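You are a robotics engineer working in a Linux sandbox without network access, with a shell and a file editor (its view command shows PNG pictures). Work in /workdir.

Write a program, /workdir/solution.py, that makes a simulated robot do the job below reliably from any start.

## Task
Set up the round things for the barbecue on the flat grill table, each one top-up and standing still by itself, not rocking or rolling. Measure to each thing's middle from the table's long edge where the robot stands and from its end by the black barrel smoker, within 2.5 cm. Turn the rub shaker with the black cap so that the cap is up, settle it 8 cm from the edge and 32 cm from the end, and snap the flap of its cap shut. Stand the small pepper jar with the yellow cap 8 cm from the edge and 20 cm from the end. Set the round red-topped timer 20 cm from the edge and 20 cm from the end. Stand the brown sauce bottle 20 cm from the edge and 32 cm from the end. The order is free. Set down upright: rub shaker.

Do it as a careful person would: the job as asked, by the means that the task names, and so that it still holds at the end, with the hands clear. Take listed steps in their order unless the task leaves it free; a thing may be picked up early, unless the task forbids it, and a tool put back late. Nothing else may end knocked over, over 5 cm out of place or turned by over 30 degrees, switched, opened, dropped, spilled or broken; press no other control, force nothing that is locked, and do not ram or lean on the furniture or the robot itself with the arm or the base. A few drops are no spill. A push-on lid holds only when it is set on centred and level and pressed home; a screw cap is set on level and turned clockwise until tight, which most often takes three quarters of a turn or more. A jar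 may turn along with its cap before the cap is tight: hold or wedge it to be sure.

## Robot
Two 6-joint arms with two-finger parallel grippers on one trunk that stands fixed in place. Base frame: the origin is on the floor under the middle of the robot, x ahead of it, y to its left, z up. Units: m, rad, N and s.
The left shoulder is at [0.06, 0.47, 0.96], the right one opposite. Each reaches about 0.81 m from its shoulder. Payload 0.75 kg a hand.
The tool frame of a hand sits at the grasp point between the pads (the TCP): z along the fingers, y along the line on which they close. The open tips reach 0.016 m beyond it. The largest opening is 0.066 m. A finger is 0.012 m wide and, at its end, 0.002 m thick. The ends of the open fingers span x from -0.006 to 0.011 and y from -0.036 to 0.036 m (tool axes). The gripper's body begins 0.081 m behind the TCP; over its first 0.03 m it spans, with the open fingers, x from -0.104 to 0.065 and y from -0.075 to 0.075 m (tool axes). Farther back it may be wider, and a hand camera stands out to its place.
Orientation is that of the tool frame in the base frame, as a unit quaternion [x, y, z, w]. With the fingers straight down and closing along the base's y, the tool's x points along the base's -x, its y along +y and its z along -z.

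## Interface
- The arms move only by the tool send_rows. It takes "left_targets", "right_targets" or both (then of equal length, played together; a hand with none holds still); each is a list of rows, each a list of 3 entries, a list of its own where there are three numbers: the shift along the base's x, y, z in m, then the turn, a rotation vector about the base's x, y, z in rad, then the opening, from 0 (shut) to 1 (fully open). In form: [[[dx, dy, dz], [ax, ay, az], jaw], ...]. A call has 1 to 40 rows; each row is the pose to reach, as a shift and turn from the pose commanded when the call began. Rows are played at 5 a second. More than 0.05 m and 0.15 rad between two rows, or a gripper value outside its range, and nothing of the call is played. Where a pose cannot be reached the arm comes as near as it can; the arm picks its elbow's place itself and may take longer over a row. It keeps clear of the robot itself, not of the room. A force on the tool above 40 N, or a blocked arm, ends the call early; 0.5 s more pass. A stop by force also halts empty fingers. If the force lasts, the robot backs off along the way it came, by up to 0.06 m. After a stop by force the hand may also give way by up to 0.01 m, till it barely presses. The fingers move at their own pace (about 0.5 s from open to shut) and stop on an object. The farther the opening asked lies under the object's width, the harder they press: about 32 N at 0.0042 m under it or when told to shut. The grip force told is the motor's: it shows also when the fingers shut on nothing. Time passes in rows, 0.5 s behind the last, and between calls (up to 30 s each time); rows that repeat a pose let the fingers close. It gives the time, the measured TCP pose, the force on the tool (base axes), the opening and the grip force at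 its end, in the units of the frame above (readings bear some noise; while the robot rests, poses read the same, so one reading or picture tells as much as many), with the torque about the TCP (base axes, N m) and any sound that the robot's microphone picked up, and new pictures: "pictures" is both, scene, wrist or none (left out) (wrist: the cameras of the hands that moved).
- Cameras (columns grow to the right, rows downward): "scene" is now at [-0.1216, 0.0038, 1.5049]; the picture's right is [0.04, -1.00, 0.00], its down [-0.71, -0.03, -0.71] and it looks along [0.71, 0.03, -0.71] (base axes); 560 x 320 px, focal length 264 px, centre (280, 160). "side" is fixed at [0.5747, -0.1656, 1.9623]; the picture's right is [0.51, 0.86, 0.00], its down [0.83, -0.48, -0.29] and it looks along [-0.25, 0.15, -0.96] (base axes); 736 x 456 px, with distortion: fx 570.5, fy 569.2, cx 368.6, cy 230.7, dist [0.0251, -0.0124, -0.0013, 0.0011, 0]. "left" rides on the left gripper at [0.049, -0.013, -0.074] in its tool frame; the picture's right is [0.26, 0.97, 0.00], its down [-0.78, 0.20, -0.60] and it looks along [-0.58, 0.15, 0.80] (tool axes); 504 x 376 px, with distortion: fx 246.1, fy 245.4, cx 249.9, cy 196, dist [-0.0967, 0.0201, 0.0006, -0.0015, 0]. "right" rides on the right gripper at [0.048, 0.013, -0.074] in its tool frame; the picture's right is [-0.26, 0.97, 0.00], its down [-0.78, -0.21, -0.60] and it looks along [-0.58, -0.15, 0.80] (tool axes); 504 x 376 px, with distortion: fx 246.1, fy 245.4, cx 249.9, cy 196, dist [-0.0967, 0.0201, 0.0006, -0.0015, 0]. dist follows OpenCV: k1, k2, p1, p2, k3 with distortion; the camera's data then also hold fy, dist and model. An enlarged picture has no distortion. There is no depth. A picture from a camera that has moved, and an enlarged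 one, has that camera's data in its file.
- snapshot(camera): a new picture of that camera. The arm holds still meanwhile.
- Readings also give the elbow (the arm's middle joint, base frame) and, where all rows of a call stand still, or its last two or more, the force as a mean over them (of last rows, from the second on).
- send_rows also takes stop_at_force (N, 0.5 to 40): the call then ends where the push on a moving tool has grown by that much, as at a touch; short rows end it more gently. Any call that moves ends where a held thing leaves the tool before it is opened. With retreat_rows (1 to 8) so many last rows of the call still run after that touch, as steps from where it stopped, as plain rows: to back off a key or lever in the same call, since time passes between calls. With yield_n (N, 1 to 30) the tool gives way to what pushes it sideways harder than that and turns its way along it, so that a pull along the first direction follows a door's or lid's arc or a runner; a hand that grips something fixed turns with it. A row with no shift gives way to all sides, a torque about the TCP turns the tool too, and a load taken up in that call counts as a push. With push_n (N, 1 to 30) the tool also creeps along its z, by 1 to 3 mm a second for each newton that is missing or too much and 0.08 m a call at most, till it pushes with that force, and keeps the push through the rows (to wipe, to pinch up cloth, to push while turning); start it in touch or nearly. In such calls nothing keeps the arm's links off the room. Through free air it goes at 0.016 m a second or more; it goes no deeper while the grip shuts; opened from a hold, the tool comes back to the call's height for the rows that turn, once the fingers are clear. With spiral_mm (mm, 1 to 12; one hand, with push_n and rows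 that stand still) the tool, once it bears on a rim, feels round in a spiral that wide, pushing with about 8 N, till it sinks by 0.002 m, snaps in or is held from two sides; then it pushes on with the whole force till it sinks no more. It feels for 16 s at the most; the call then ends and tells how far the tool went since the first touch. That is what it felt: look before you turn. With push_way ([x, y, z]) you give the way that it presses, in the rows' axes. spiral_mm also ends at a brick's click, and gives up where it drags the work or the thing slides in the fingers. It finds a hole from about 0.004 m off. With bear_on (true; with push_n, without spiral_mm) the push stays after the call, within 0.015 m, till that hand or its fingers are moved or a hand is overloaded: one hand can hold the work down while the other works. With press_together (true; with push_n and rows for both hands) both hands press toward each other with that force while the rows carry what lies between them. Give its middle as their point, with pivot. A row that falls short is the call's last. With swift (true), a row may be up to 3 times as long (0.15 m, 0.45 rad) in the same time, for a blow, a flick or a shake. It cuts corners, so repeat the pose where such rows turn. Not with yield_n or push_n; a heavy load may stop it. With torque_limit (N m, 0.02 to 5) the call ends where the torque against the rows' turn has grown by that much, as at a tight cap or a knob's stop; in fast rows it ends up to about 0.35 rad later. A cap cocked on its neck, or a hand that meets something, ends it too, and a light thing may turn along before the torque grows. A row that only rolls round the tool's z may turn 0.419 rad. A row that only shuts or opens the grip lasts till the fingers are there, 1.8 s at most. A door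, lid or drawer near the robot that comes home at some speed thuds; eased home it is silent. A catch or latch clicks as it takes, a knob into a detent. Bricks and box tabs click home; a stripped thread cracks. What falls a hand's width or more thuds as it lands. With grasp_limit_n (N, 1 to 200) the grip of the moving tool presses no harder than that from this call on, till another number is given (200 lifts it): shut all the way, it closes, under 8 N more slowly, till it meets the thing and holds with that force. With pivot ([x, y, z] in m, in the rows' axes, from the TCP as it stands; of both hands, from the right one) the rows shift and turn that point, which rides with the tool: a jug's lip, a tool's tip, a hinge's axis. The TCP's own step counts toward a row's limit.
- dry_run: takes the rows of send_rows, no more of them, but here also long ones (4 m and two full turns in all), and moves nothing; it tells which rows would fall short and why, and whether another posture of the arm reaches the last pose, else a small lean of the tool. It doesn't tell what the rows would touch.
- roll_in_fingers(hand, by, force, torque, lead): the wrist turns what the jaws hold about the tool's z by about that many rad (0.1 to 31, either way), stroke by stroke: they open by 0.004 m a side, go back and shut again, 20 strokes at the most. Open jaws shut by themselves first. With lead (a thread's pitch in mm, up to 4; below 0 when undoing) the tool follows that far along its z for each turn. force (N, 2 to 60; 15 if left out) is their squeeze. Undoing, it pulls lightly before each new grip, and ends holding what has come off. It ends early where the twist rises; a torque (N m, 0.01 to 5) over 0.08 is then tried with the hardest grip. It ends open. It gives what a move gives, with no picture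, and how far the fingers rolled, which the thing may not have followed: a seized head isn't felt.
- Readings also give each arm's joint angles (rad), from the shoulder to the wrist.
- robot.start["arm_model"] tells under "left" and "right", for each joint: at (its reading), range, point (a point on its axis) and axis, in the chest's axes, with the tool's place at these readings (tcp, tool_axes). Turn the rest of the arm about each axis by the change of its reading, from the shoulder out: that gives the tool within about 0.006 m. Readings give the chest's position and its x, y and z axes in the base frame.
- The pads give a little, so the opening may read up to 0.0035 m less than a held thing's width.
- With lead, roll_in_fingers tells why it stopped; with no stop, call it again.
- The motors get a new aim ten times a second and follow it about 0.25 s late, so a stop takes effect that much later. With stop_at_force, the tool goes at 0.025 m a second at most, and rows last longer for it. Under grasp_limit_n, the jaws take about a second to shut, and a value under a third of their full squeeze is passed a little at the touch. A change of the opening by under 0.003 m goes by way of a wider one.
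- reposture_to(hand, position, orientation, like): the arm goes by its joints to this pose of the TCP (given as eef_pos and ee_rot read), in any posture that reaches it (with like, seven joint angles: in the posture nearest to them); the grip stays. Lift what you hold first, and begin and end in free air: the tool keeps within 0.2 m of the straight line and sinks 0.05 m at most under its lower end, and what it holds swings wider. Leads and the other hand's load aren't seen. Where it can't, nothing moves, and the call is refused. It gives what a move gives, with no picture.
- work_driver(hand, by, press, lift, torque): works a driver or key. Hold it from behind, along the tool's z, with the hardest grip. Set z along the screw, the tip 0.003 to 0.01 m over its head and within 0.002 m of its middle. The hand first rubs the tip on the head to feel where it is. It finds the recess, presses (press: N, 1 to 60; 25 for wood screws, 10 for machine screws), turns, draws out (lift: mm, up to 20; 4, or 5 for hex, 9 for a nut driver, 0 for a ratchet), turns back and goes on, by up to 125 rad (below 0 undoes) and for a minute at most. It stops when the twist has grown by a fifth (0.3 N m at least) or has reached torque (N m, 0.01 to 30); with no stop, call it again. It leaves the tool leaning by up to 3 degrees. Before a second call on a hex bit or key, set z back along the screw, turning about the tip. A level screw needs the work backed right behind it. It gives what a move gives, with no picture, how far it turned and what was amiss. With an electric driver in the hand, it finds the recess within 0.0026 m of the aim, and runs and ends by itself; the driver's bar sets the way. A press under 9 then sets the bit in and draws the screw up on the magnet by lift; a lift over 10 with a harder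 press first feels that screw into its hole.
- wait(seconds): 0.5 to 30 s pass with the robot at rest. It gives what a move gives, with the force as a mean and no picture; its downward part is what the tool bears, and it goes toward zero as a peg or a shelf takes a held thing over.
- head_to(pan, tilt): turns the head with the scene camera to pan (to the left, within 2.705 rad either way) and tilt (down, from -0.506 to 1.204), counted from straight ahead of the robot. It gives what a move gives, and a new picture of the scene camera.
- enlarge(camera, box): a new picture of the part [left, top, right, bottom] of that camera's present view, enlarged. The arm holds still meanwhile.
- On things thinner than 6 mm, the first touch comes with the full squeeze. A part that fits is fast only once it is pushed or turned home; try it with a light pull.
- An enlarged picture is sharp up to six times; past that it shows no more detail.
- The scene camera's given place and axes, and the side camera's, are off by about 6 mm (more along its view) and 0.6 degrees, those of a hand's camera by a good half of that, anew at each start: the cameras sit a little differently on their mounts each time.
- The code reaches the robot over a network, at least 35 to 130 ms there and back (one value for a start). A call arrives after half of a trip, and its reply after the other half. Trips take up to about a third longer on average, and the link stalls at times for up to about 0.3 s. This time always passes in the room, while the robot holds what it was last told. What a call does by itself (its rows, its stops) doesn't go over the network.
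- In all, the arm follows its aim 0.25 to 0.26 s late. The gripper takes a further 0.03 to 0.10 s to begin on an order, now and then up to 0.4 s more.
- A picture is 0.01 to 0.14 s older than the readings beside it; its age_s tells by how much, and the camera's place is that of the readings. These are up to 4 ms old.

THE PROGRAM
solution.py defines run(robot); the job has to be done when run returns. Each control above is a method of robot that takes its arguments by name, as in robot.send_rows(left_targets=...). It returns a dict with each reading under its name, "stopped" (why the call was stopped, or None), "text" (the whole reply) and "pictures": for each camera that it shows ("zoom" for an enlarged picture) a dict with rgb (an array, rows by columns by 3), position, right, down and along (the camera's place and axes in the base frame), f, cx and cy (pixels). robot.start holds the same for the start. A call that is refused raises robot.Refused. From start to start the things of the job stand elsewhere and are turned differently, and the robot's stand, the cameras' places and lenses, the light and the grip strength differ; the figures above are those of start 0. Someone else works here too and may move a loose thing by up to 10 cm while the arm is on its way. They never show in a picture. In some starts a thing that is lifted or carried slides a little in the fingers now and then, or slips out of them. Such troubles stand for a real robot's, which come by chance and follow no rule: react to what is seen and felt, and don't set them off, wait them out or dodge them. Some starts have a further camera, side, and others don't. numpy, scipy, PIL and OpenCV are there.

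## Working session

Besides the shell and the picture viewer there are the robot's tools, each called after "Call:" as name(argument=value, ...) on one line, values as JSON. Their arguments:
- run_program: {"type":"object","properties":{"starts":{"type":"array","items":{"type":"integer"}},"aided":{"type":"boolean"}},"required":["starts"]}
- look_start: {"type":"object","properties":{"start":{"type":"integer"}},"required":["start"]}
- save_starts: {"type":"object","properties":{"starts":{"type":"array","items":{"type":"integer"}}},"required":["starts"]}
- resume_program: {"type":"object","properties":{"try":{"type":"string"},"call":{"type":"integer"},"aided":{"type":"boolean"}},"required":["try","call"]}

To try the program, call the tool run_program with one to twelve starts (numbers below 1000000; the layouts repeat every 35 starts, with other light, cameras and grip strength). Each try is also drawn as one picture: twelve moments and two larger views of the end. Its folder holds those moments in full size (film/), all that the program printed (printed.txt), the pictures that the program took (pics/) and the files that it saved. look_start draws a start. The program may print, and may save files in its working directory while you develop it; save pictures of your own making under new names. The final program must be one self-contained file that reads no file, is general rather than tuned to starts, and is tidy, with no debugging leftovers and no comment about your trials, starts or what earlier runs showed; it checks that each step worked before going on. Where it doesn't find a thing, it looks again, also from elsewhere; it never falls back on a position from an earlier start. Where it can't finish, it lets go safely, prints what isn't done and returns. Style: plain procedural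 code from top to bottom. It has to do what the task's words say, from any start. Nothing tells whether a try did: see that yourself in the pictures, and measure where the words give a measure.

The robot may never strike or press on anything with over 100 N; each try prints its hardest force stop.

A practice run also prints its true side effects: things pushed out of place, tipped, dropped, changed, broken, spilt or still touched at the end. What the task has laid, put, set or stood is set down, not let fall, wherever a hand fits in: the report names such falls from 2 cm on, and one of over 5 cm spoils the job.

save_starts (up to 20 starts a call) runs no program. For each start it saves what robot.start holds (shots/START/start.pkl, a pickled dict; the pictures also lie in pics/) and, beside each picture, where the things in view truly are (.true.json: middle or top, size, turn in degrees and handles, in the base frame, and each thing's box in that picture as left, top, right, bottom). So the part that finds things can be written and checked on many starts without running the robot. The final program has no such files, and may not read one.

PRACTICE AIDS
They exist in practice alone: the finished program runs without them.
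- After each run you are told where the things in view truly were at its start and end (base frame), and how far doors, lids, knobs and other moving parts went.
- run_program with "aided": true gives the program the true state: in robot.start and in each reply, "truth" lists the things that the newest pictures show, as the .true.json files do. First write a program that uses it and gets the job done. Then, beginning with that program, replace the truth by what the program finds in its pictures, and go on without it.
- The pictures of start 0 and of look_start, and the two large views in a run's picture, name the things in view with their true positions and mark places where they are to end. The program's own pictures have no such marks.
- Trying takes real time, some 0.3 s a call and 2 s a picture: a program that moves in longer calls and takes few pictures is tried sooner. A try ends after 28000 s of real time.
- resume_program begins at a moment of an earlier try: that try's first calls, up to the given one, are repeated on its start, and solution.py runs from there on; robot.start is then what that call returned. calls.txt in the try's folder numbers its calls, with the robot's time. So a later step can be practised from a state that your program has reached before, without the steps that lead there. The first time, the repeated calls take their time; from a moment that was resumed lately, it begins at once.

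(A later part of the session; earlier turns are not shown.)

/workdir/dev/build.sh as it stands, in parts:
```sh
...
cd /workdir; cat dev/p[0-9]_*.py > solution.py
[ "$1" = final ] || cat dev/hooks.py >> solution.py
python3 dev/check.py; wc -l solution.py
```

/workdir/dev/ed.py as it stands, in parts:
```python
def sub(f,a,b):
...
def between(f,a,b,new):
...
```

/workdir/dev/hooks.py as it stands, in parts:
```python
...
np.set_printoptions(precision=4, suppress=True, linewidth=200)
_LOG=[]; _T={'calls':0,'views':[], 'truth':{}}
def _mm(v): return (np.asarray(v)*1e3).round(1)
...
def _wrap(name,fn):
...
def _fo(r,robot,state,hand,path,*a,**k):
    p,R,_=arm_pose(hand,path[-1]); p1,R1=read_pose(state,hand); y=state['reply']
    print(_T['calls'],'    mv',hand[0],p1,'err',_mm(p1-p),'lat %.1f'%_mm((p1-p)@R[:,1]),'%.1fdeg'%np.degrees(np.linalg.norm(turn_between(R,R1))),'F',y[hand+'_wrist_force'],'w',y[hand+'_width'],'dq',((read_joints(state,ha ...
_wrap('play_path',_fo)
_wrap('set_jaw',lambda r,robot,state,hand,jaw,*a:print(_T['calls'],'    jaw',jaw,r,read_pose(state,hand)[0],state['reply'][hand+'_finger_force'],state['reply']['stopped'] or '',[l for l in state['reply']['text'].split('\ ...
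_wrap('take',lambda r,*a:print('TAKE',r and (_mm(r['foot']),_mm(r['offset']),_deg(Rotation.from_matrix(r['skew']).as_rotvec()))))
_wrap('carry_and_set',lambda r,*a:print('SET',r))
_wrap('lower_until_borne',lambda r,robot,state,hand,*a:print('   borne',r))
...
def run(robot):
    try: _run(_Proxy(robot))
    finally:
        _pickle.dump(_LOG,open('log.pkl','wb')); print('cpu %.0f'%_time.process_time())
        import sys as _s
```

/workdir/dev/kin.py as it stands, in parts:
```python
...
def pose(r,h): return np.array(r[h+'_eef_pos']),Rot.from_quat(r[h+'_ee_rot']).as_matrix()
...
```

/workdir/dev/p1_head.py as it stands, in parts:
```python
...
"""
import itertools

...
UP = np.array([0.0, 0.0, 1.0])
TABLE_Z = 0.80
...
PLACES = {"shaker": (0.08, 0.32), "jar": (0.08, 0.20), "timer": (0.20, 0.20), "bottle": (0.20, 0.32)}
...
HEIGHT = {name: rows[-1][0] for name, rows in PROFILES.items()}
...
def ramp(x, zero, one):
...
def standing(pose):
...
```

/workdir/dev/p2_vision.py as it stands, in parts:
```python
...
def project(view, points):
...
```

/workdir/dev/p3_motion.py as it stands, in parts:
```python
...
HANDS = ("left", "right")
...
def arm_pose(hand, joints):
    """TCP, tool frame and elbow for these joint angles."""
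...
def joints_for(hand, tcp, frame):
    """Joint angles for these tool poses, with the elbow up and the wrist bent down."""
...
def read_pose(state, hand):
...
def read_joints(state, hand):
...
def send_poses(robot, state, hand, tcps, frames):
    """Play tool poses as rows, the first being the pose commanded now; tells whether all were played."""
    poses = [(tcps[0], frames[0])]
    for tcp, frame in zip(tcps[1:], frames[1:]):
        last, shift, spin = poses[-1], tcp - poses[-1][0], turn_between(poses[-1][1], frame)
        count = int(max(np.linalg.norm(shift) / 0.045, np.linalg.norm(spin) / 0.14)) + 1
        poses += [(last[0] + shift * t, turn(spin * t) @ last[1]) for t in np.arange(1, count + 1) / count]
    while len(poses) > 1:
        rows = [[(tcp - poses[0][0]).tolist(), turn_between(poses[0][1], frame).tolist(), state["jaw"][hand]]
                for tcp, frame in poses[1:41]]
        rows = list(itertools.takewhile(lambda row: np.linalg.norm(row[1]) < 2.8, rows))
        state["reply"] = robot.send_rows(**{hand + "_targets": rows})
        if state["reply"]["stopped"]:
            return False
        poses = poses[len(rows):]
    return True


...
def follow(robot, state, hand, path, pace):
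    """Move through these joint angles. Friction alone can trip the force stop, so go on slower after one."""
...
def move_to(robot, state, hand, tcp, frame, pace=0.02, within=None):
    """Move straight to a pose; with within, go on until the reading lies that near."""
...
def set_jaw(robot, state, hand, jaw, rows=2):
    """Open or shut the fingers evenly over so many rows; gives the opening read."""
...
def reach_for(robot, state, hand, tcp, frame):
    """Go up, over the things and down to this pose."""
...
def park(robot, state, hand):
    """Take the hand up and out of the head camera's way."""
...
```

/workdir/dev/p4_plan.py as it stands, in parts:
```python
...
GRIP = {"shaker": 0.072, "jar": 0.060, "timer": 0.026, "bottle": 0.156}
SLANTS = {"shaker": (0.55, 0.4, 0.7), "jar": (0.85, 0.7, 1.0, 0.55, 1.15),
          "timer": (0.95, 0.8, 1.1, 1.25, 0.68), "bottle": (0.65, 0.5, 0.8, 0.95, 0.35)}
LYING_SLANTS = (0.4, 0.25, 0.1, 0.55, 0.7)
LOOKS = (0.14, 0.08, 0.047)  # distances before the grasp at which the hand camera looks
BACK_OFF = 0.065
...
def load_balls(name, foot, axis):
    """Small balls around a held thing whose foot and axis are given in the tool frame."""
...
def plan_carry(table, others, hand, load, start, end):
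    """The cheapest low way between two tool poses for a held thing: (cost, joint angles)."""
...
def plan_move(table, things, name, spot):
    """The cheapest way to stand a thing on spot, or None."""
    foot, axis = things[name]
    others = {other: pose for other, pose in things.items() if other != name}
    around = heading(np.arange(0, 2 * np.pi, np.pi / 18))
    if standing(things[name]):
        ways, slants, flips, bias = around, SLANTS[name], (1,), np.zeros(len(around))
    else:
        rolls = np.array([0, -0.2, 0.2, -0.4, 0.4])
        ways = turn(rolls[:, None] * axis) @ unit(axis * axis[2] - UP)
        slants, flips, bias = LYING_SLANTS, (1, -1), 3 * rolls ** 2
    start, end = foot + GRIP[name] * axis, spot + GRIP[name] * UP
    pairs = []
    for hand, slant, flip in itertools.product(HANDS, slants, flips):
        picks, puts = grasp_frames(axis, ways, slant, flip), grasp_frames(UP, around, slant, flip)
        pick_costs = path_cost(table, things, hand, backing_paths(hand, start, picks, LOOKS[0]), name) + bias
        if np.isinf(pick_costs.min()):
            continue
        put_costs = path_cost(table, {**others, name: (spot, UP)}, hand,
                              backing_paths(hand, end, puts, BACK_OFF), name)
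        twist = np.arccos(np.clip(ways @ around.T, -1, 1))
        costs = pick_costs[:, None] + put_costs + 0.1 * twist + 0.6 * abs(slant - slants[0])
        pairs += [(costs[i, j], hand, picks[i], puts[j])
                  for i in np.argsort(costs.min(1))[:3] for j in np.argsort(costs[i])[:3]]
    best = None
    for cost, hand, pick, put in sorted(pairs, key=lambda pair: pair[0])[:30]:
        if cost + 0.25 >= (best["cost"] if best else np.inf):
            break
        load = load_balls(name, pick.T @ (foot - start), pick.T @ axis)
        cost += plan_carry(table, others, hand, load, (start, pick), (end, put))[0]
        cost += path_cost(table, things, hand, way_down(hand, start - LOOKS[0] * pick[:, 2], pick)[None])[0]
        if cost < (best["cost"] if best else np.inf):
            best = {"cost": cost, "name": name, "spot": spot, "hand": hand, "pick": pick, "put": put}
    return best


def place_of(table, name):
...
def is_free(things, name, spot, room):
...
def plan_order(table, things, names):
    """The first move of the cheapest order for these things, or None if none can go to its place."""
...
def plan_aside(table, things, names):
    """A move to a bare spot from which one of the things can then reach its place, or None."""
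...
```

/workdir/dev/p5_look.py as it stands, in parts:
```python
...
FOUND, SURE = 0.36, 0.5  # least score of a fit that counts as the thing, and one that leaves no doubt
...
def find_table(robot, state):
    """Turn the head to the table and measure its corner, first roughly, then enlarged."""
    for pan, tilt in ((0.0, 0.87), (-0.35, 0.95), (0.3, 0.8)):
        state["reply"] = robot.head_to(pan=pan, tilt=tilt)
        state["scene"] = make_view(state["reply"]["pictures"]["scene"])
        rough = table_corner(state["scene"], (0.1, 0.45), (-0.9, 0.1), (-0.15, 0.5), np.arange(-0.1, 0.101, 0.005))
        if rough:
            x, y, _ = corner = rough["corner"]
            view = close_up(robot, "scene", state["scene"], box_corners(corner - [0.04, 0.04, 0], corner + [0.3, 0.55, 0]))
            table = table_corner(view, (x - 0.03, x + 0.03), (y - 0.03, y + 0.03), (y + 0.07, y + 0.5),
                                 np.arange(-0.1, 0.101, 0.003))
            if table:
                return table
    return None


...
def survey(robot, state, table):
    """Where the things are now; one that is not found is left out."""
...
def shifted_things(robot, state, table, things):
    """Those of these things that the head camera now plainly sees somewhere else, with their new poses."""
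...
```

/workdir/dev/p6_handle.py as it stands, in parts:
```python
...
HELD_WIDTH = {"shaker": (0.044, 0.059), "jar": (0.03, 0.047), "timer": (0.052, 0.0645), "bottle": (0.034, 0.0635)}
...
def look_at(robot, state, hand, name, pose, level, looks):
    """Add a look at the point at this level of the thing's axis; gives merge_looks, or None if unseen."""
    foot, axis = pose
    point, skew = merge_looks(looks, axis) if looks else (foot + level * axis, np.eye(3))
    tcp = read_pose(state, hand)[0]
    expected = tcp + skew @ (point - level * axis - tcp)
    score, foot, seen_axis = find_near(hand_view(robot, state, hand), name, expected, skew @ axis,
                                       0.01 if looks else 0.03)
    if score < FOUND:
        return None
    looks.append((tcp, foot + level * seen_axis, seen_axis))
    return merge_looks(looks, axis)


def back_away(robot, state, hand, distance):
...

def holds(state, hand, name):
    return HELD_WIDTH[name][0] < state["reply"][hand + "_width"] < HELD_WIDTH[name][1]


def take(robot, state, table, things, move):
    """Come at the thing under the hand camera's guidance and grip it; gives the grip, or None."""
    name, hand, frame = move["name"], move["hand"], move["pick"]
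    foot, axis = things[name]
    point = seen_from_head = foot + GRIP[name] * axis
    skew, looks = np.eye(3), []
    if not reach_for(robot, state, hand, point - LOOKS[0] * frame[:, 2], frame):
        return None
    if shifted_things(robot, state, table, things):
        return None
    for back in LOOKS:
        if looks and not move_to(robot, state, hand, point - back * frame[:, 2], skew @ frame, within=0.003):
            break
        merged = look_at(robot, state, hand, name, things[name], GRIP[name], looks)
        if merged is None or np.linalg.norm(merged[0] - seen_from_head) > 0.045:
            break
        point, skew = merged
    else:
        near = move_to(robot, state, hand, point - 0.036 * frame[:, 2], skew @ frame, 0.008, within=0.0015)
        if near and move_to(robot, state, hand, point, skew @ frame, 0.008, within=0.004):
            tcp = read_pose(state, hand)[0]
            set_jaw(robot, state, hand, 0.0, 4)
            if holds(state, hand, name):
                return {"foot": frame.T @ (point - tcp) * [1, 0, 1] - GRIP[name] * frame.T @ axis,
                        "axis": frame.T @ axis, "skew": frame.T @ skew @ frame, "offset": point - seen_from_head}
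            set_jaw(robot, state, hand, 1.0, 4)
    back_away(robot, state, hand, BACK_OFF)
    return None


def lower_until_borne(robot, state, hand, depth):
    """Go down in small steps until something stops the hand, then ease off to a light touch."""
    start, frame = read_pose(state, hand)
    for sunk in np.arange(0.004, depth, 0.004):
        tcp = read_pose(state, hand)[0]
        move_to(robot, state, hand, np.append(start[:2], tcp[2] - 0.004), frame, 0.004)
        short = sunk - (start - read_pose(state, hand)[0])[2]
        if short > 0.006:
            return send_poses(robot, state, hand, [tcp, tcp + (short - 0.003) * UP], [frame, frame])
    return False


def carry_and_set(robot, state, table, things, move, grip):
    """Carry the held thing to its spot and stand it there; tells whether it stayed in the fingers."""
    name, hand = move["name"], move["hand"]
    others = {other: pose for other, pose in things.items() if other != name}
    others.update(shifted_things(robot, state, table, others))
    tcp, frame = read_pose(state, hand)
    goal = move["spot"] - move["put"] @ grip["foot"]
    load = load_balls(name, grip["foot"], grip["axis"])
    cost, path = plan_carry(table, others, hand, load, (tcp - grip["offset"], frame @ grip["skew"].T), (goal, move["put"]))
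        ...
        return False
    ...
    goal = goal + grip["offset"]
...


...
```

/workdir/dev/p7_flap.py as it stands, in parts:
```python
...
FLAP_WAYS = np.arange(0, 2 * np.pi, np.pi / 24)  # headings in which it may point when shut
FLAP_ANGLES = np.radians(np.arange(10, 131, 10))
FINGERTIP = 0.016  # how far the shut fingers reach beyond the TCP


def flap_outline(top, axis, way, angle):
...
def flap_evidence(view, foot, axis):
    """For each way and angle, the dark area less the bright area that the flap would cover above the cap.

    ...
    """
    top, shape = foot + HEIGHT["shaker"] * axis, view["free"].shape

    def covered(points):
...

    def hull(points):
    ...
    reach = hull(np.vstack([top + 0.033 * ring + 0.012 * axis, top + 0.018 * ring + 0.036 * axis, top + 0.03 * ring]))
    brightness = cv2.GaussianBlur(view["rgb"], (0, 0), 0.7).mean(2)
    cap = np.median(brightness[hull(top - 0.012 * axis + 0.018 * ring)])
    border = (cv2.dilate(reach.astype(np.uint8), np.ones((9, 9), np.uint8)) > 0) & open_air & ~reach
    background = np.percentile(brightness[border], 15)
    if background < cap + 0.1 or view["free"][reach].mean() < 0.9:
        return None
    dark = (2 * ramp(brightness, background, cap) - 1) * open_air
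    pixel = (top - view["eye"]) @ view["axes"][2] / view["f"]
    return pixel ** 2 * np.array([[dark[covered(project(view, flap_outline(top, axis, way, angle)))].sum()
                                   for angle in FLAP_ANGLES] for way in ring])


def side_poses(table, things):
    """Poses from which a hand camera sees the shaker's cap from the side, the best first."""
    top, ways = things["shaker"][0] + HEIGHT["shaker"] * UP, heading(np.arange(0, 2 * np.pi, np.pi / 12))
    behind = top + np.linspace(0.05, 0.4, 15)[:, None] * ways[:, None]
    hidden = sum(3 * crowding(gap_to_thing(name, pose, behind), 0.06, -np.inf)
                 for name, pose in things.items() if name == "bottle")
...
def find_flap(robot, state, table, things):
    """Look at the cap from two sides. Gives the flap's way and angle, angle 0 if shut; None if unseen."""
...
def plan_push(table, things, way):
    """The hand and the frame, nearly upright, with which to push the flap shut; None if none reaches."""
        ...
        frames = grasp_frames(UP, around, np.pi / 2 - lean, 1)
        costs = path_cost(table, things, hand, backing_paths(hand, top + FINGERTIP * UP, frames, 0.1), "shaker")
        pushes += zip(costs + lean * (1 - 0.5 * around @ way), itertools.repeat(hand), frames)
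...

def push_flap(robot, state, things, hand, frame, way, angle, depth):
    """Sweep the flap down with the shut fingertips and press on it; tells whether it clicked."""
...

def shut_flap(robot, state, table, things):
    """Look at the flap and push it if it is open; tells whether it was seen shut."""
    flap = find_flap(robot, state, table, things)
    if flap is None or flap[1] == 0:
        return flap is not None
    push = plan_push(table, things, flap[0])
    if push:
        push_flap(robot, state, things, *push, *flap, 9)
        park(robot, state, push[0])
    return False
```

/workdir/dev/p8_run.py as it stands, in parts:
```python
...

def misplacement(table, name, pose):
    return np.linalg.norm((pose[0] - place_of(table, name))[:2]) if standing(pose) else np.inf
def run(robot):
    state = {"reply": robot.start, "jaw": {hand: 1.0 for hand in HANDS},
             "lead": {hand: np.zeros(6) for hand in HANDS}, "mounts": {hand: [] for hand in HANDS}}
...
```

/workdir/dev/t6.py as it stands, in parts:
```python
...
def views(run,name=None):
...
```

```bash
cd /workdir; cut -c1-170 runs/010_start5/printed.txt | head -90
```

```text
TABLE {'corner': array([ 0.1997, -0.4281,  0.8   ]), 'inward': array([ 1.   , -0.008,  0.   ]), 'lengthwise': array([ 0.008,  1.   , -0.   ])}
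3   find bottle 0.66 jar 0.61 timer 0.59 shaker 0.28 shaker~ 0.72
3 SURVEY {'bottle': ([219.2, 159.7], np.True_), 'jar': ([203.8, 148.9], np.True_), 'timer': ([172.5, 177.4], np.True_), 'shaker': ([155.3, 250.7], np.False_)}
PLAN shaker/l c2.9 sl0.40 az-1>-130 [ 0.2823 -0.1087  0.8   ]
5     mv l [0.3115 0.1458 0.9546] err [-3.   0.6 -5.4] lat -0.5 1.7deg F [1.2, -2.2, 6.7] w 0.066 dq [-2, 17, -7, -12, 17, 10]  
7    near shaker 0.57 vs expected [-8.5 -3.3 -0. ] axis [-0.999  0.03   0.026]
   merged [0.3572 0.1407 0.8296] [-0.  -0.  -0.2]
8     mv l [0.3291 0.1434 0.9046] err [1.1 1.9 0.5] lat -1.9 0.5deg F [0.0, -2.3, 7.3] w 0.066 dq [6, -4, 3, -3, -1, 0]  
9    near shaker 0.56 vs expected [-0.3  0.2 -0. ] axis [-0.999  0.032  0.026]
   merged [0.3569 0.1412 0.8296] [-0.1 -0.  -0.3]
10     mv l [0.3388 0.1421 0.8738] err [-0.9  0.5  0.4] lat -0.5 0.5deg F [0.6, -1.5, 6.0] w 0.066 dq [0, -1, -2, -9, 5, 11]  
11    near shaker 0.57 vs expected [ 0.2  0.2 -0. ] axis [-0.999  0.026  0.026]
   merged [0.357  0.1414 0.8296] [-0.3 -0.  -0.2]
12     mv l [0.3426 0.1427 0.8627] err [-1.3  1.  -0.4] lat -1.0 0.4deg F [0.2, -2.8, 6.3] w 0.066 dq [1, -3, 6, 0, -3, 6]  
13     mv l [0.3442 0.1419 0.8625] err [ 0.3  0.2 -0.6] lat -0.2 0.4deg F [-7.2, 12.2, 0.9] w 0.066 dq [-2, 2, 1, 14, -1, -17]  
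14     mv l [0.3571 0.1413 0.8306] err [ 0.1 -0.1  1. ] lat 0.1 0.4deg F [-5.9, 6.2, 5.2] w 0.066 dq [3, -3, 0, -8, -2, 6]  
      TRUTH barbecue rub shaker ((0.367, 0.143, 0.834), 89, None)
15     jaw 0.0 0.0517 [0.3586 0.1411 0.8307] 32.8  
TAKE (array([65.9,  0. , 28.9]), array([-8.6, -2.5, -0. ]), array([-0.3,  0. ,  0.1]))
      TRUTH barbecue rub shaker ((0.365, 0.146, 0.869), 89, None)
17     mv l [0.3568 0.1432 0.8669] err [-1.8  2.1 -5.6] lat -2.1 1.3deg F [0.9, 0.0, -11.3] w 0.0517 dq [-1, 14, -1, -3, 10, -7]  
      TRUTH barbecue rub shaker ((0.368, 0.142, 0.876), 90, None)
18     mv l [0.3595 0.1394 0.8735] err [ 0.9 -1.7  1. ] lat 1.7 0.5deg F [7.7, -12.2, -5.0] w 0.0517 dq [-1, 0, -2, 4, -6, 0]  
      TRUTH barbecue rub shaker ((0.274, -0.109, 0.894), 2, None)
19     mv l [ 0.2739 -0.1113  0.91  ] err [-0.4 -0.8 -3.9] lat 0.2 2.7deg F [-12.2, 19.1, 3.1] w 0.0518 dq [-7, -9, 8, 31, -27, -43]  
      TRUTH barbecue rub shaker ((0.274, -0.109, 0.873), 4, None)
20     mv l [ 0.2739 -0.1097  0.8888] err [-0.4  0.8  0.9] lat -0.8 0.2deg F [-13.5, 17.0, 2.8] w 0.0517 dq [0, -2, 3, 0, 4, 1]  
      TRUTH barbecue rub shaker ((0.275, -0.109, 0.87), 4, None)
21     mv l [ 0.2746 -0.1106  0.885 ] err [ 0.7 -0.9  0.2] lat 1.1 0.2deg F [-7.6, 10.3, 3.9] w 0.0518 dq [0, 3, -6, 0, -1, -1]  
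      TRUTH barbecue rub shaker ((0.274, -0.109, 0.867), 4, None)
22     mv l [ 0.2745 -0.1098  0.8821] err [ 0.6 -0.1  1.1] lat 0.5 0.5deg F [6.8, -7.5, 4.7] w 0.0518 dq [0, -3, 7, -9, -5, 4]  
      TRUTH barbecue rub shaker ((0.274, -0.108, 0.867), 4, None)
23     mv l [ 0.2734 -0.1096  0.8822] err [-0.5  0.1  4.1] lat -0.4 0.1deg F [-11.3, 17.2, 5.7] w 0.0518 dq [-1, -7, 1, 2, 2, -4]  
      TRUTH barbecue rub shaker ((0.275, -0.11, 0.867), 4, None)
24     mv l [ 0.2748 -0.1116  0.882 ] err [ 0.9 -1.9  3.8] lat 1.9 0.4deg F [-7.2, 10.7, 7.9] w 0.0518 dq [-1, 0, -9, -5, 0, -4]  
      TRUTH barbecue rub shaker ((0.275, -0.111, 0.867), 4, None)
   borne True
SET True
      TRUTH barbecue rub shaker ((0.272, -0.114, 0.865), 0, None)
26     jaw 1.0 0.0658 [ 0.2749 -0.1118  0.8822] 0.1  
27     mv l [ 0.3127 -0.0619  0.899 ] err [-0.4  3.5 -8. ] lat -2.6 1.2deg F [15.7, -18.7, -7.6] w 0.0658 dq [2, 10, 7, 6, 6, -2]  
28     mv l [0.3025 0.468  1.1794] err [ 2.2 -2.  21.4] lat -2.0 2.7deg F [13.4, -1.9, 9.1] w 0.0658 dq [-24, 33, -105, 21, 74, 26]  
29   find bottle 0.66 jar 0.60 timer 0.58 shaker 0.64
29 SURVEY {'bottle': ([219.2, 159.7], np.True_), 'jar': ([203.9, 148.9], np.True_), 'timer': ([172.6, 177.6], np.True_), 'shaker': ([-9.3, -5.7], np.True_)}
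30     mv r [ 0.3227 -0.1667  0.9386] err [-3.3  0.7 -3.9] lat 1.8 2.0deg F [2.4, 0.4, 5.2] w 0.066 dq [4, 17, 5, 8, 12, 6]  
31    near shaker 0.60 vs expected [-11.   18.  -10.1] axis [-0.065 -0.029  0.997]
   flap 15.0 60.0 228
33     mv r [ 0.1992 -0.1158  0.9427] err [ 1.3 -1.4  0.2] lat -1.4 2.8deg F [-1.9, 2.3, 5.7] w 0.066 dq [-5, -2, -4, 12, 1, -56]  
34    near shaker 0.60 vs expected [-3.   7.8 -3.6] axis [0.029 0.057 0.998]
   flap: dark background
35     mv r [ 0.2733 -0.1885  0.9445] err [0.4 0.9 2. ] lat -0.4 2.3deg F [0.6, 2.0, 7.2] w 0.066 dq [3, -9, -6, -12, -11, 60]  
36    near shaker 0.73 vs expected [ -0.3   9.9 -10.5] axis [-0.077  0.044  0.996]
   flap 22.5 60.0 95
37     mv r [ 0.3035 -0.4701  1.159 ] err [ 3.2 -0.1  1. ] lat -0.1 1.4deg F [-8.2, 0.6, -10.5] w 0.066 dq [2, 16, -18, -3, 9, -23]  
FLAP (array([0.9239, 0.3827, 0.    ]), np.float64(1.0471975511965976))
38     mv r [ 0.2693 -0.1148  1.0564] err [-3.6 -0.4 -0.1] lat 1.5 0.5deg F [5.8, 8.4, 6.6] w 0.066 dq [9, -10, 15, -5, -8, 10]  
39     mv r [ 0.2737 -0.1132  1.0518] err [ 0.8  1.2 -4.7] lat 0.7 0.7deg F [-8.9, -13.1, -7.5] w 0.066 dq [-1, 11, 1, 0, -3, 5]  
40     mv r [ 0.2731 -0.113   1.0575] err [0.2 1.4 1. ] lat 1.1 0.1deg F [4.9, 7.4, -0.7] w 0.066 dq [2, 7, -13, 0, 9, 2]  
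41    near shaker 0.63 vs expected [ 1.7  8.9 -2.2] axis [-0.019 -0.014  1.   ]
   merged [ 0.2714 -0.1077  0.9342] [ 0.6 -0.9 -0. ]
42     mv r [ 0.2717 -0.1101  1.0029] err [ 0.3 -2.4 -1.3] lat -2.2 0.5deg F [1.9, 1.1, 6.1] w 0.066 dq [0, -2, 10, -8, -3, 0]  
43    near shaker 0.64 vs expected [-0.5 -0.1  0.4] axis [-0.02  -0.013  1.   ]
   merged [ 0.2706 -0.108   0.9345] [ 0.6 -1.1 -0.1]
44     jaw 0.0 0.0 [ 0.2716 -0.1099  1.0007] 26.3  
45     mv r [ 0.2592 -0.1125  0.9939] err [-0.3  0.1  1.4] lat 0.2 0.2deg F [8.4, 14.3, 3.0] w 0.0 dq [-1, 0, -4, 3, 7, -2]  
46     mv r [ 0.2583 -0.1126  0.9686] err [-1.2 -0.   2.1] lat 0.6 0.3deg F [0.6, 1.4, 6.0] w 0.0 dq [1, -6, 3, 2, 0, -2]  
47     mv r [ 0.2614 -0.1122  0.9669] err [1.9 0.4 0.4] lat -0.6 0.6deg F [-4.8, -6.9, 1.1] w 0.0 dq [-1, -3, 3, -4, -8, 0]  
      TRUTH barbecue rub shaker ((0.273, -0.114, 0.866), 1, None)
      TRUTH shaker flap ((0.28, -0.112, 0.947), None, 61.9)
48     mv r [ 0.2752 -0.1058  0.965 ] err [-1.9 -0.5 -0.5] lat 0.5 0.6deg F [-8.6, -11.8, -3.9] w 0.0 dq [-1, 1, 2, 9, 2, -5]  
      TRUTH barbecue rub shaker ((0.279, -0.112, 0.868), 7, None)
      TRUTH shaker flap ((0.295, -0.108, 0.948), None, 60.2)
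49     mv r [ 0.2855 -0.1035  0.9582] err [ 1.  -1.3  0.7] lat -1.6 0.3deg F [-8.8, -12.2, -1.5] w 0.0 dq [-2, 2, -3, -5, 7, -5]  
      TRUTH barbecue rub shaker ((0.28, -0.112, 0.868), 8, None)
50     mv r [ 0.2849 -0.1006  0.9542] err [-0.5  1.2  0. ] lat 1.3 0.5deg F [-1.0, -2.0, 4.7] w 0.0 dq [3, -1, 1, -1, -5, 10]  
      TRUTH barbecue rub shaker ((0.28, -0.111, 0.868), 8, None)
51     mv r [ 0.2851 -0.1002  0.9539] err [-0.3  1.6  3.7] lat 1.6 0.5deg F [2.3, 6.5, 13.4] w 0.0 dq [1, -5, -6, 2, 2, 4]  
      TRUTH barbecue rub shaker ((0.281, -0.112, 0.868), 8, None)
52     mv r [ 0.2864 -0.1012  0.9539] err [1.  0.6 4. ] lat 0.0 0.6deg F [3.4, 10.3, 19.5] w 0.0 dq [-2, -6, -3, 2, -1, -1]  
53     mv r [ 0.2854 -0.102   0.954 ] err [ 0.  -0.2  4.1] lat -0.1 0.5deg F [1.1, 4.6, 19.4] w 0.0 dq [1, -10, 2, -3, -1, 3]  
      TRUTH barbecue rub shaker ((0.28, -0.111, 0.868), 7, None)
54     mv r [ 0.2846 -0.0997  0.9533] err [-0.8  2.1  3.3] lat 2.2 0.7deg F [-12.1, -13.3, 22.7] w 0.0 dq [-1, -1, -10, 13, 6, -6]  
      TRUTH barbecue rub shaker ((0.282, -0.112, 0.868), 8, None)
      TRUTH shaker flap ((0.301, -0.107, 0.947), None, 56.8)
55     mv r [ 0.2851 -0.0987  0.9548] err [-0.3  3.1  5.5] lat 2.9 0.8deg F [-4.0, -6.0, -1.3] w 0.0003 dq [3, -5, -10, 3, 3, -3] stopped in row 4 (right hand): the force
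      TRUTH barbecue rub shaker ((0.282, -0.113, 0.868), 8, None)
56     mv r [ 0.2851 -0.0998  0.9541] err [-0.3  2.   4.8] lat 1.9 0.8deg F [2.7, 7.0, 16.4] w 0.0001 dq [-1, -5, -8, 7, 3, -3]  
      TRUTH barbecue rub shaker ((0.281, -0.113, 0.868), 8, None)
57     mv r [ 0.2842 -0.1006  0.954 ] err [-1.2  1.2  3.9] lat 1.7 0.7deg F [-0.2, 4.1, 18.5] w 0.0001 dq [3, -10, 1, 4, -2, -1]  
      TRUTH barbecue rub shaker ((0.282, -0.114, 0.868), 8, None)
```

```bash
cd /workdir; sed -e 's/ dq \[[^]]*\]//' -e 's/ err .*deg//' runs/010_start5/printed.txt | awk '/^58 /{f=1} /^117 /{f=0} f' | grep -v -e near -e SURVEY -e ' find' | cut -c1-110; cd runs/010_start5; ls dbg*|tr '\n' ' '
```

```text
58     mv r [ 0.285  -0.1024  0.9536] F [-11.5, -12.2, 24.6] w 0.0001  
      TRUTH barbecue rub shaker ((0.282, -0.113, 0.868), 9, None)
59     mv r [ 0.2859 -0.0997  0.9545] F [-1.6, -1.6, 2.6] w 0.0001 stopped in row 3 (right hand): the force on
      TRUTH barbecue rub shaker ((0.283, -0.113, 0.868), 9, None)
60     mv r [ 0.2866 -0.1004  0.9545] F [3.4, 8.5, 16.5] w 0.0001  
      TRUTH barbecue rub shaker ((0.273, -0.114, 0.865), 0, None)
      TRUTH shaker flap ((0.28, -0.112, 0.946), None, 55.2)
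61     mv r [ 0.2877 -0.1     1.0055] F [0.6, 0.7, -8.4] w 0.0  
62     jaw 1.0 0.066 [ 0.2878 -0.1004  1.0094] 0.0  
PUSH False
63     mv r [ 0.3024 -0.4707  1.1617] F [0.2, 0.6, 3.6] w 0.066  
65     mv r [ 0.3227 -0.1676  0.9378] F [0.8, -1.9, 6.0] w 0.066  
   flap 15.0 50.0 215
68     mv r [ 0.1998 -0.1158  0.9446] F [-1.5, 1.2, 5.5] w 0.066  
   flap 0.0 10.0 0
70     mv r [ 0.3039 -0.4669  1.1618] F [-8.1, 1.4, -9.1] w 0.066  
FLAP (array([0.1305, 0.9914, 0.    ]), np.float64(0.8726646259971648))
71     mv r [ 0.2719 -0.116   1.0578] F [5.1, 8.2, 6.5] w 0.066  
72     mv r [ 0.273  -0.1133  1.0529] F [6.4, 13.1, 6.7] w 0.066  
PUSH False
74     mv r [ 0.3022 -0.472   1.1592] F [1.7, 1.4, 4.9] w 0.066  
76     mv r [ 0.3221 -0.1656  0.9397] F [2.3, 0.2, 4.7] w 0.066  
   flap 15.0 50.0 214
79     mv r [ 0.1995 -0.1173  0.9435] F [-3.4, 3.0, 5.5] w 0.066  
   flap: dark background
81     mv r [ 0.2737 -0.1873  0.9443] F [1.3, 1.4, 7.3] w 0.066  
   flap 22.5 50.0 42
83     mv r [ 0.3046 -0.4694  1.1585] F [-7.9, 1.0, -9.8] w 0.066  
FLAP (array([0.9659, 0.2588, 0.    ]), np.float64(0.8726646259971648))
84     mv r [ 0.271  -0.1147  1.0572] F [7.9, 11.2, 6.1] w 0.066  
85     mv r [ 0.2746 -0.1143  1.0531] F [-6.9, -10.7, -6.1] w 0.066  
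   merged [ 0.2721 -0.1074  0.9324] [ 0.4 -1.2 -0. ]
87     mv r [ 0.2693 -0.1095  1.0017] F [1.7, 3.2, 6.5] w 0.066  
   merged [ 0.2715 -0.1071  0.9348] [ 0.4 -1.4 -0. ]
89     jaw 0.0 0.0 [ 0.2692 -0.1096  1.0013] 26.5  
90     mv r [ 0.2591 -0.1097  0.9916] F [9.5, 14.9, 3.3] w 0.0  
91     mv r [ 0.2606 -0.1112  0.9692] F [1.2, 0.8, 6.5] w 0.0  
92     mv r [ 0.2583 -0.1105  0.9654] F [-0.4, -1.1, 4.8] w 0.0  
93     mv r [ 0.261  -0.1107  0.9673] F [-7.6, -11.7, -5.1] w 0.0  
      TRUTH barbecue rub shaker ((0.273, -0.114, 0.866), 0, None)
      TRUTH shaker flap ((0.281, -0.111, 0.947), None, 55.0)
94     mv r [ 0.2779 -0.1054  0.9656] F [-8.7, -12.2, -4.3] w 0.0  
      TRUTH barbecue rub shaker ((0.279, -0.112, 0.868), 6, None)
      TRUTH shaker flap ((0.295, -0.107, 0.947), None, 53.4)
95     mv r [ 0.2866 -0.1033  0.96  ] F [-5.5, -10.1, 0.6] w 0.0  
      TRUTH barbecue rub shaker ((0.281, -0.112, 0.868), 7, None)
96     mv r [ 0.2874 -0.1019  0.9575] F [-1.1, 0.3, 6.3] w 0.0  
      TRUTH barbecue rub shaker ((0.282, -0.112, 0.868), 8, None)
97     mv r [ 0.2869 -0.1032  0.9537] F [5.7, 7.2, 12.5] w 0.0  
      TRUTH barbecue rub shaker ((0.281, -0.111, 0.868), 8, None)
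98     mv r [ 0.2864 -0.102   0.9537] F [0.4, -0.2, 12.7] w 0.0  
      TRUTH barbecue rub shaker ((0.283, -0.111, 0.868), 9, None)
      TRUTH shaker flap ((0.302, -0.105, 0.946), None, 53.3)
99     mv r [ 0.2889 -0.1016  0.9536] F [-4.3, -3.9, 28.1] w 0.0  
      TRUTH barbecue rub shaker ((0.273, -0.114, 0.865), 0, None)
      TRUTH shaker flap ((0.281, -0.111, 0.946), None, 51.7)
100     mv r [ 0.2881 -0.1048  0.993 ] F [-0.6, -0.4, -6.8] w 0.0  
101     jaw 1.0 0.066 [ 0.2885 -0.1045  0.9954] 0.0  
PUSH False
102     mv r [ 0.3022 -0.4672  1.1602] F [0.1, 1.5, 5.1] w 0.066  
104     mv r [ 0.3234 -0.1695  0.9391] F [2.8, 0.6, 5.5] w 0.066  
   flap 67.5 60.0 174
107     mv r [ 0.201  -0.1149  0.9437] F [-2.1, 1.2, 5.6] w 0.066  
   flap: dark background
109     mv r [ 0.2736 -0.1884  0.9438] F [1.3, 2.9, 6.4] w 0.066  
   flap 90.0 10.0 0
111     mv r [ 0.3029 -0.4699  1.1594] F [-8.9, 0.0, -11.7] w 0.066  
FLAP (array([0.9659, 0.2588, 0.    ]), np.float64(0.6981317007977318))
112     mv r [ 0.2714 -0.113   1.0572] F [6.9, 10.6, 6.7] w 0.066  
113     mv r [ 0.2759 -0.1156  1.0571] F [-7.0, -10.1, -5.5] w 0.066  
   merged [ 0.2724 -0.1069  0.9329] [ 0.3 -1.2 -0. ]
115     mv r [ 0.2708 -0.1076  1.0005] F [1.6, 1.0, 7.4] w 0.066  
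   merged [ 0.2718 -0.107   0.9348] [ 0.3 -1.4 -0.1]
dbg_003_00.jpg dbg_007_01.jpg dbg_009_02.jpg dbg_011_03.jpg dbg_029_04.jpg dbg_031_05.jpg dbg_034_06.jpg dbg_036_07.jpg dbg_041_08.jpg dbg_043_09.jpg dbg_064_10.jpg dbg_066_11.jpg dbg_069_12.jpg dbg_073_13.jpg dbg_075_14.jpg dbg_077_15.jpg dbg_080_16.jpg dbg_082_17.jpg dbg_086_18.jpg dbg_088_19.jpg dbg_103_20.jpg dbg_105_21.jpg dbg_108_22.jpg dbg_110_23.jpg dbg_114_24.jpg dbg_116_25.jpg dbg_127_26.jpg dbg_129_27.jpg dbg_132_28.jpg 
```

```bash
cd /workdir/runs/010_start5; python3 ../../dev/mont.py -c 3 -w 504 dbg_031_05.jpg dbg_034_06.jpg dbg_036_07.jpg dbg_043_09.jpg dbg_073_13.jpg dbg_129_27.jpg
```

```text
(no output)
```

View /workdir/dev/m.png

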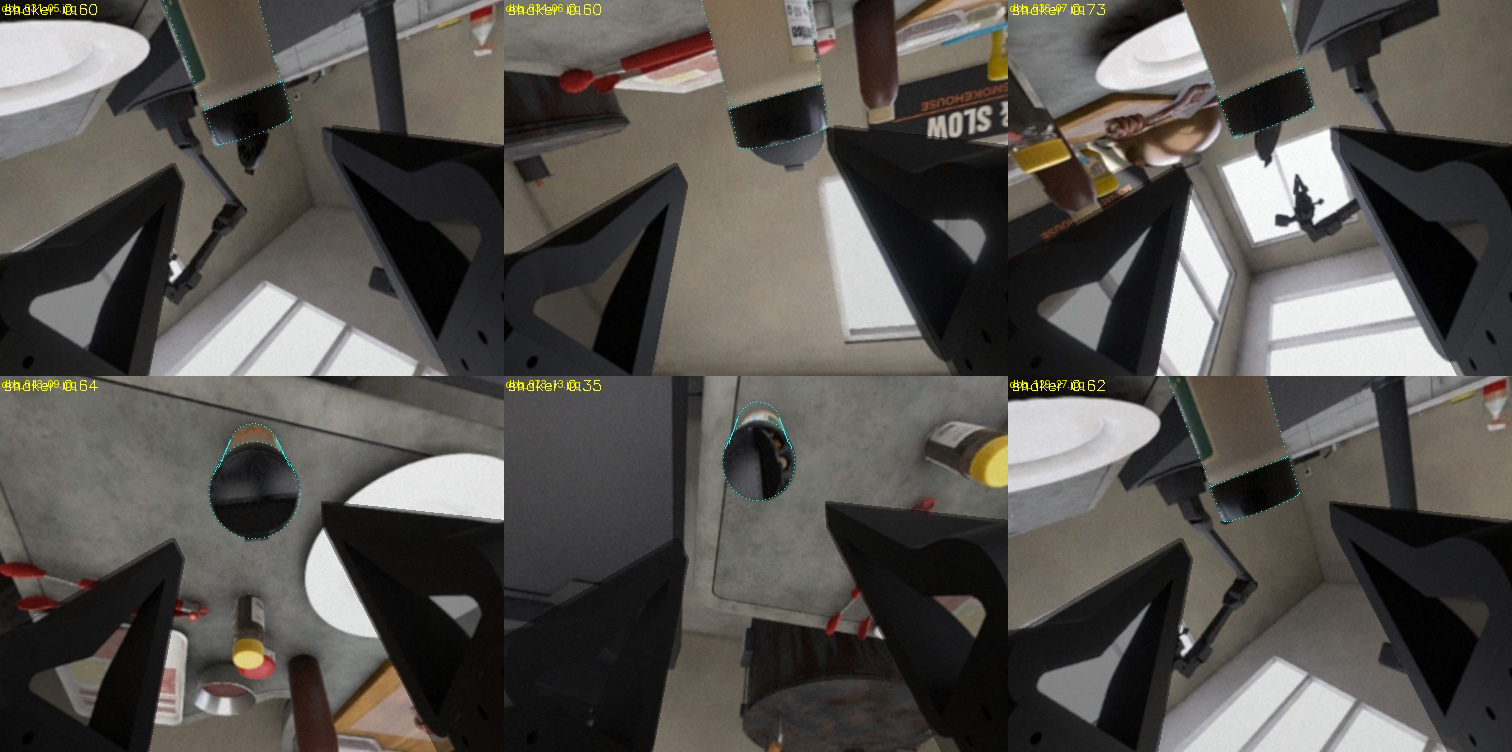

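```bash
cd /workdir/dev; python3 - <<'E'
from ed import *
sub('p7_flap.py','FINGERTIP = 0.016  # how far the shut fingers reach beyond the TCP\n','''FINGERTIP = np.array([[x, y, 0.016] for x in (-0.003, 0.009) for y in (-0.002, 0.002)])  # of the shut fingers
''')
between('p7_flap.py','    """For each way and angle','    top, shape','''    """For each way and angle, the area of the flap above the cap that stands out, less that which doesn't.

    Gives None if the background looks too much like the cap to tell.
    """
''')
between('p7_flap.py','    brightness = cv2','def side_poses','''    border = (cv2.dilate(reach.astype(np.uint8), np.ones((9, 9), np.uint8)) > 0) & open_air & ~reach
    cap = hull(top - 0.012 * axis + 0.018 * ring)
    if not border.any() or not cap.any() or view["free"][reach].mean() < 0.9:
        return None
    rgb, unlike = cv2.GaussianBlur(view["rgb"], (0, 0), 0.9), np.zeros(shape)
    distances = np.linalg.norm(rgb[reach | cap][:, None] - rgb[border][::2], axis=2)
    unlike[reach | cap] = ramp(np.percentile(distances, 6, axis=1), 0.04, 0.1)
    if unlike[cap].mean() < 0.75:
        return None
    worth = (2 * unlike - 1) * open_air * ((top - view["eye"]) @ view["axes"][2] / view["f"]) ** 2
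    return np.array([[worth[covered(project(view, flap_outline(top, axis, way, angle)))].sum()
                      for angle in FLAP_ANGLES] for way in ring])


''')
sub('p7_flap.py','top + FINGERTIP * UP, frames','top + 0.016 * UP, frames')
between('p7_flap.py','def push_flap','def shut_flap','''def push_flap(robot, state, things, hand, frame, way, angle):
    """Push the flap shut with the fingertips; tells whether it clicked.

    The tips go down a spiral that closes in on the hinge, so they bear down and don't tip the shaker.
    """
    top, skew, looks = things["shaker"][0] + HEIGHT["shaker"] * UP, np.eye(3), []
    if not reach_for(robot, state, hand, top - 0.1 * frame[:, 2], frame):
        return False
    for back in (0.1, 0.065):
        move_to(robot, state, hand, top - back * frame[:, 2], skew @ frame, within=0.006)
        merged = look_at(robot, state, hand, "shaker", things["shaker"], HEIGHT["shaker"], looks)
        if merged is None:
            return False
        top, skew = merged
    set_jaw(robot, state, hand, 0.0)
    tip = FINGERTIP @ frame.T
    tip = tip.mean(0) + np.ptp(tip @ way) / 2 * way
    angles = np.linspace(angle + 0.35, 0.3, 8)[:, None]
    radii = np.minimum(0.0155 + 0.008 * angles, 0.027)
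    tcps, frame = top - tip + radii * (np.cos(angles) * way + np.sin(angles) * UP), skew @ frame
    state["heard"] = ""
    if (move_to(robot, state, hand, tcps[0] + 0.014 * UP, frame, 0.008, within=0.002)
            and move_to(robot, state, hand, tcps[0], frame, 0.005, within=0.002)
            and follow(robot, state, hand, joints_for(hand, tcps, frame), 0.003)):
        lower_until_borne(robot, state, hand, 0.024)
    move_to(robot, state, hand, read_pose(state, hand)[0] + 0.06 * UP, frame, 0.01)
    set_jaw(robot, state, hand, 1.0)
    return "click" in state["heard"]


''')
sub('p7_flap.py','*push, *flap, 9)','*push, *flap)')
sub('p3_motion.py','''        if state["reply"]["stopped"]:
            return False
''','''        state["heard"] += "".join(line for line in state["reply"]["text"].splitlines() if line.startswith("heard"))
        if state["reply"]["stopped"]:
            return False
''')
sub('p8_run.py','"reply": robot.start,','"reply": robot.start, "heard": "",')
sub('p6_handle.py','if score < FOUND:','if score < FOUND - 0.06:')
sub('hooks.py',"'dq',((read_joints(state,hand)-path[-1])*1e3).round().astype(int).tolist(),","")
sub('hooks.py',"y['stopped'] or '',[l for l in y['text'].split('\\n') if 'reach' in l or 'sound' in l or 'heard' in l] or '')","y['stopped'] or '',[l for l in y['text'].split('\\n') if 'reach' in l] or '')")
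E
cd ..; dev/build.sh; cat > dev/t9.py <<'E'
from t6 import *
for run in sys.argv[1:]:
  for n,v,f,a,reach,r in list(views(run,'shaker')):
    if a[2]>.5 and abs(v['axes'][2][2])<.6:
        t=time.time(); e=flap_evidence(v,*r[1:]); az=np.degrees(np.arctan2(*(r[1]-v['eye'])[1::-1]))
        if e is not None: i,j=np.unravel_index(e.argmax(),e.shape); print('az %.0f'%az,'flap',np.degrees([FLAP_WAYS[i],FLAP_ANGLES[j]]),round(e.max()*1e6),'%.1f'%(time.time()-t))
        else: print('az %.0f'%az,None)
E
python3 dev/t9.py 009_start5 010_start5
```

```text
unused plan_aside
1261 solution.py
az -21 flap [150.  60.] 884 0.3
az -26 flap [150.  60.] 704 0.3
az -27 flap [150.  60.] 617 0.4
az 128 flap [15. 60.] 325 0.3
az -2 flap [22.5 70. ] 513 0.3
az 84 flap [30. 70.] 295 0.3
az 127 flap [15. 50.] 298 0.3
az -2 flap [22.5 60. ] 454 0.3
az 128 flap [15. 50.] 309 0.3
az -1 flap [15. 60.] 454 0.3
az 84 flap [30. 60.] 243 0.3
az 127 flap [15. 50.] 270 0.3
az -2 flap [15. 50.] 321 0.3
az 84 flap [22.5 50. ] 229 0.3
az 127 flap [97.5 10. ] 0 0.3
az -1 flap [322.5  10. ] 1 0.3
```

```bash
cd /workdir/dev; python3 - <<'E'
from ed import *
# grip level as part of a move; remembered failures
sub('p4_plan.py','LYING_SLANTS =','LYING_GRIP = {**GRIP, "bottle": 0.1}\nLYING_SLANTS =')
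sub('p4_plan.py','ways, slants, flips, bias = around, SLANTS[name], (1,), np.zeros(len(around))','level, ways, slants, flips, bias = GRIP[name], around, SLANTS[name], (1,), np.zeros(len(around))')
sub('p4_plan.py','slants, flips, bias = LYING_SLANTS, (1, -1), 3 * rolls ** 2','level, slants, flips, bias = LYING_GRIP[name], LYING_SLANTS, (1, -1), 3 * rolls ** 2')
sub('p4_plan.py','foot + GRIP[name] * axis, spot + GRIP[name] * UP','foot + level * axis, spot + level * UP')
sub('p4_plan.py','''        if np.isinf(pick_costs.min()):
''','''        for tried in table["failed"]:
            if tried["hand"] == hand and np.linalg.norm(tried["start"] - start) < 0.015:
                pick_costs += 1.5 * (picks[:, :, 2] @ tried["pick"][:, 2] > 0.96)
        if np.isinf(pick_costs.min()):
''')
sub('p4_plan.py','best = {"cost": cost, "name": name, "spot": spot, "hand": hand, "pick": pick, "put": put}','''best = {"cost": cost, "name": name, "hand": hand, "level": level, "start": start, "spot": spot,
                    "pick": pick, "put": put}''')
sub('p5_look.py','''            if table:
                return table''','''            if table:
                return dict(table, failed=[])''')
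between('p6_handle.py','def holds(','def lower_until','''def take(robot, state, table, things, move):
    """Come at the thing under the hand camera's guidance and grip it; gives the grip, or None."""
    name, hand, frame, level = move["name"], move["hand"], move["pick"], move["level"]
    point, axis, skew, looks = move["start"], things[name][1], np.eye(3), []
    if not reach_for(robot, state, hand, point - LOOKS[0] * frame[:, 2], frame):
        return None
    for back in LOOKS:
        if looks and not move_to(robot, state, hand, point - back * frame[:, 2], skew @ frame, within=0.003):
            return None
        if shifted_things(robot, state, table, things):
            return None
        merged = look_at(robot, state, hand, name, things[name], level, looks)
        if merged is None or np.linalg.norm(merged[0] - move["start"]) > 0.045:
            return None
        point, skew = merged
    if not (move_to(robot, state, hand, point - 0.036 * frame[:, 2], skew @ frame, 0.008, within=0.0015)
            and move_to(robot, state, hand, point, skew @ frame, 0.008, within=0.004)):
        return None
    tcp = read_pose(state, hand)[0]
    width = set_jaw(robot, state, hand, 0.0, 4)
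    if not HELD_WIDTH[name][0] < width < HELD_WIDTH[name][1]:
        return None
    return {"foot": frame.T @ (point - tcp) * [1, 0, 1] - level * frame.T @ axis, "axis": frame.T @ axis,
            "skew": frame.T @ skew @ frame, "offset": point - move["start"], "width": width}


def holds(state, hand, grip):
    return abs(state["reply"][hand + "_width"] - grip["width"]) < 0.005


''')
between('p6_handle.py','def carry_and_set',None,'''def carry(robot, state, table, things, move, grip):
    """Carry the held thing to just above its spot; tells whether it got there, still held as it was."""
    name, hand = move["name"], move["hand"]
    others = {other: pose for other, pose in things.items() if other != name}
    others.update(shifted_things(robot, state, table, others))
    tcp, frame = read_pose(state, hand)
    goal = move["spot"] - move["put"] @ grip["foot"]
    cost, path = plan_carry(table, others, hand, load_balls(name, grip["foot"], grip["axis"]),
                            (tcp - grip["offset"], frame @ grip["skew"].T), (goal, move["put"]))
    if np.isinf(cost) or not is_free(others, name, move["spot"], 0.008):
        return False
    tcps, frames, _ = arm_pose(hand, path)
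    tcps, frames = tcps + grip["offset"], frames @ grip["skew"]
    return (move_to(robot, state, hand, tcps[0], frames[0], 0.01, within=0.006) and holds(state, hand, grip)
            and follow(robot, state, hand, joints_for(hand, tcps, frames), 0.018) and holds(state, hand, grip)
            and move_to(robot, state, hand, goal + grip["offset"] + 0.016 * UP, frames[-1], 0.008, within=0.003)
            and holds(state, hand, grip))


def let_go(robot, state, hand):
    """Lower whatever the hand holds until it is borne, open the fingers and take the hand away."""
    holding = state["jaw"][hand] < 1 and state["reply"][hand + "_width"] > 0.015
    if holding:
        lower_until_borne(robot, state, hand, read_pose(state, hand)[0][2] - TABLE_Z)
        set_jaw(robot, state, hand, 1.0, 6)
    if read_pose(state, hand)[0][2] < TABLE_Z + 0.25:
        back_away(robot, state, hand, BACK_OFF)
    park(robot, state, hand)
    if state["jaw"][hand] < 1:
        set_jaw(robot, state, hand, 1.0)


def move_thing(robot, state, table, things, move):
    """Make one planned move; tells whether the thing was stood on its spot."""
    grip = take(robot, state, table, things, move)
    arrived = bool(grip) and carry(robot, state, table, things, move, grip)
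    let_go(robot, state, move["hand"])
    if not arrived:
        table["failed"].append(move)
    return arrived


''')
between('p7_flap.py','def shut_flap',None,'''def shut_flap(robot, state, table, things):
    """Push the flap shut if it is open and look at it again; tells whether it is shut."""
    flap = find_flap(robot, state, table, things)
    push = flap and flap[1] > 0 and plan_push(table, things, flap[0])
    if push:
        clicked = push_flap(robot, state, things, *push, *flap)
        park(robot, state, push[0])
        flap = find_flap(robot, state, table, things) if clicked else flap
        return flap is None or flap[1] == 0
    return flap is not None and flap[1] == 0


''')
between('p8_run.py','def misplacement',None,'''ROUNDS = 18
TOLERANCE = 0.025


def misplacement(table, name, pose):
    return np.linalg.norm((pose[0] - place_of(table, name))[:2]) if standing(pose) else np.inf


def set_up(robot, state, undone):
    """Survey and act in turns until all is as asked; undone always names what is not."""
    for hand in HANDS:
        park(robot, state, hand)
    table = find_table(robot, state)
    if table is None:
        print("The table's corner was not found.")
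        return
    settings, flap_shut = dict.fromkeys(PLACES, 0), False
    for turns_left in range(ROUNDS, -1, -1):
        things = survey(robot, state, table)
        errors = {name: misplacement(table, name, pose) for name, pose in things.items()}
        undone[:] = [f"the {name} is not on its place" for name in PLACES if errors.get(name, np.inf) > TOLERANCE]
        undone += [] if flap_shut else ["the shaker's flap is not shut"]
        if turns_left == 0:
            return
        names = [name for name in things if errors[name] > min(0.011 + 0.003 * settings[name], 0.022)]
        move = names and (plan_order(table, things, names) or plan_aside(table, things, names))
        if move:
            settings[move["name"]] += move_thing(robot, state, table, things, move)
            flap_shut = flap_shut and move["name"] != "shaker"
        elif not flap_shut and np.isfinite(errors.get("shaker", np.inf)):
            flap_shut = shut_flap(robot, state, table, things)
        else:
            return


def run(robot):
    state = {"reply": robot.start, "heard": "", "jaw": dict.fromkeys(HANDS, 1.0),
             "lead": {hand: np.zeros(6) for hand in HANDS}, "mounts": {hand: [] for hand in HANDS}}
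    undone = ["nothing is set up"]
    try:
        set_up(robot, state, undone)
    except robot.Refused as refusal:
        print("The robot refused a call:", refusal)
        for hand in HANDS:
            with contextlib.suppress(robot.Refused):
                let_go(robot, state, hand)
    print("Not done: " + "; ".join(undone) + "." if undone else "All four things stand on their places, flap shut.")
''')
sub('p1_head.py','import itertools','import contextlib\nimport itertools')
sub('hooks.py',"_wrap('carry_and_set',lambda r,*a:print('SET',r))","_wrap('carry',lambda r,*a:print('CARRY',r))")
sub('hooks.py',"        _pickle.dump(_LOG,open('log.pkl','wb')); print('cpu %.0f'%_time.process_time())\n        import sys as _s","        _pickle.dump(_LOG,open('log.pkl','wb')); print('cpu %.0f'%_time.process_time())")
sub('hooks.py',"_LOG=[];","""import builtins as _b
_F=open('log.txt','w')
def print(*a):
    _b.print(*a,file=_F,flush=True)
    if str(a[0]).startswith(('Not done','All four','The ')): _b.print(*a)
_LOG=[];""")
E
cd ..; dev/build.sh
```

```text
1303 solution.py
```

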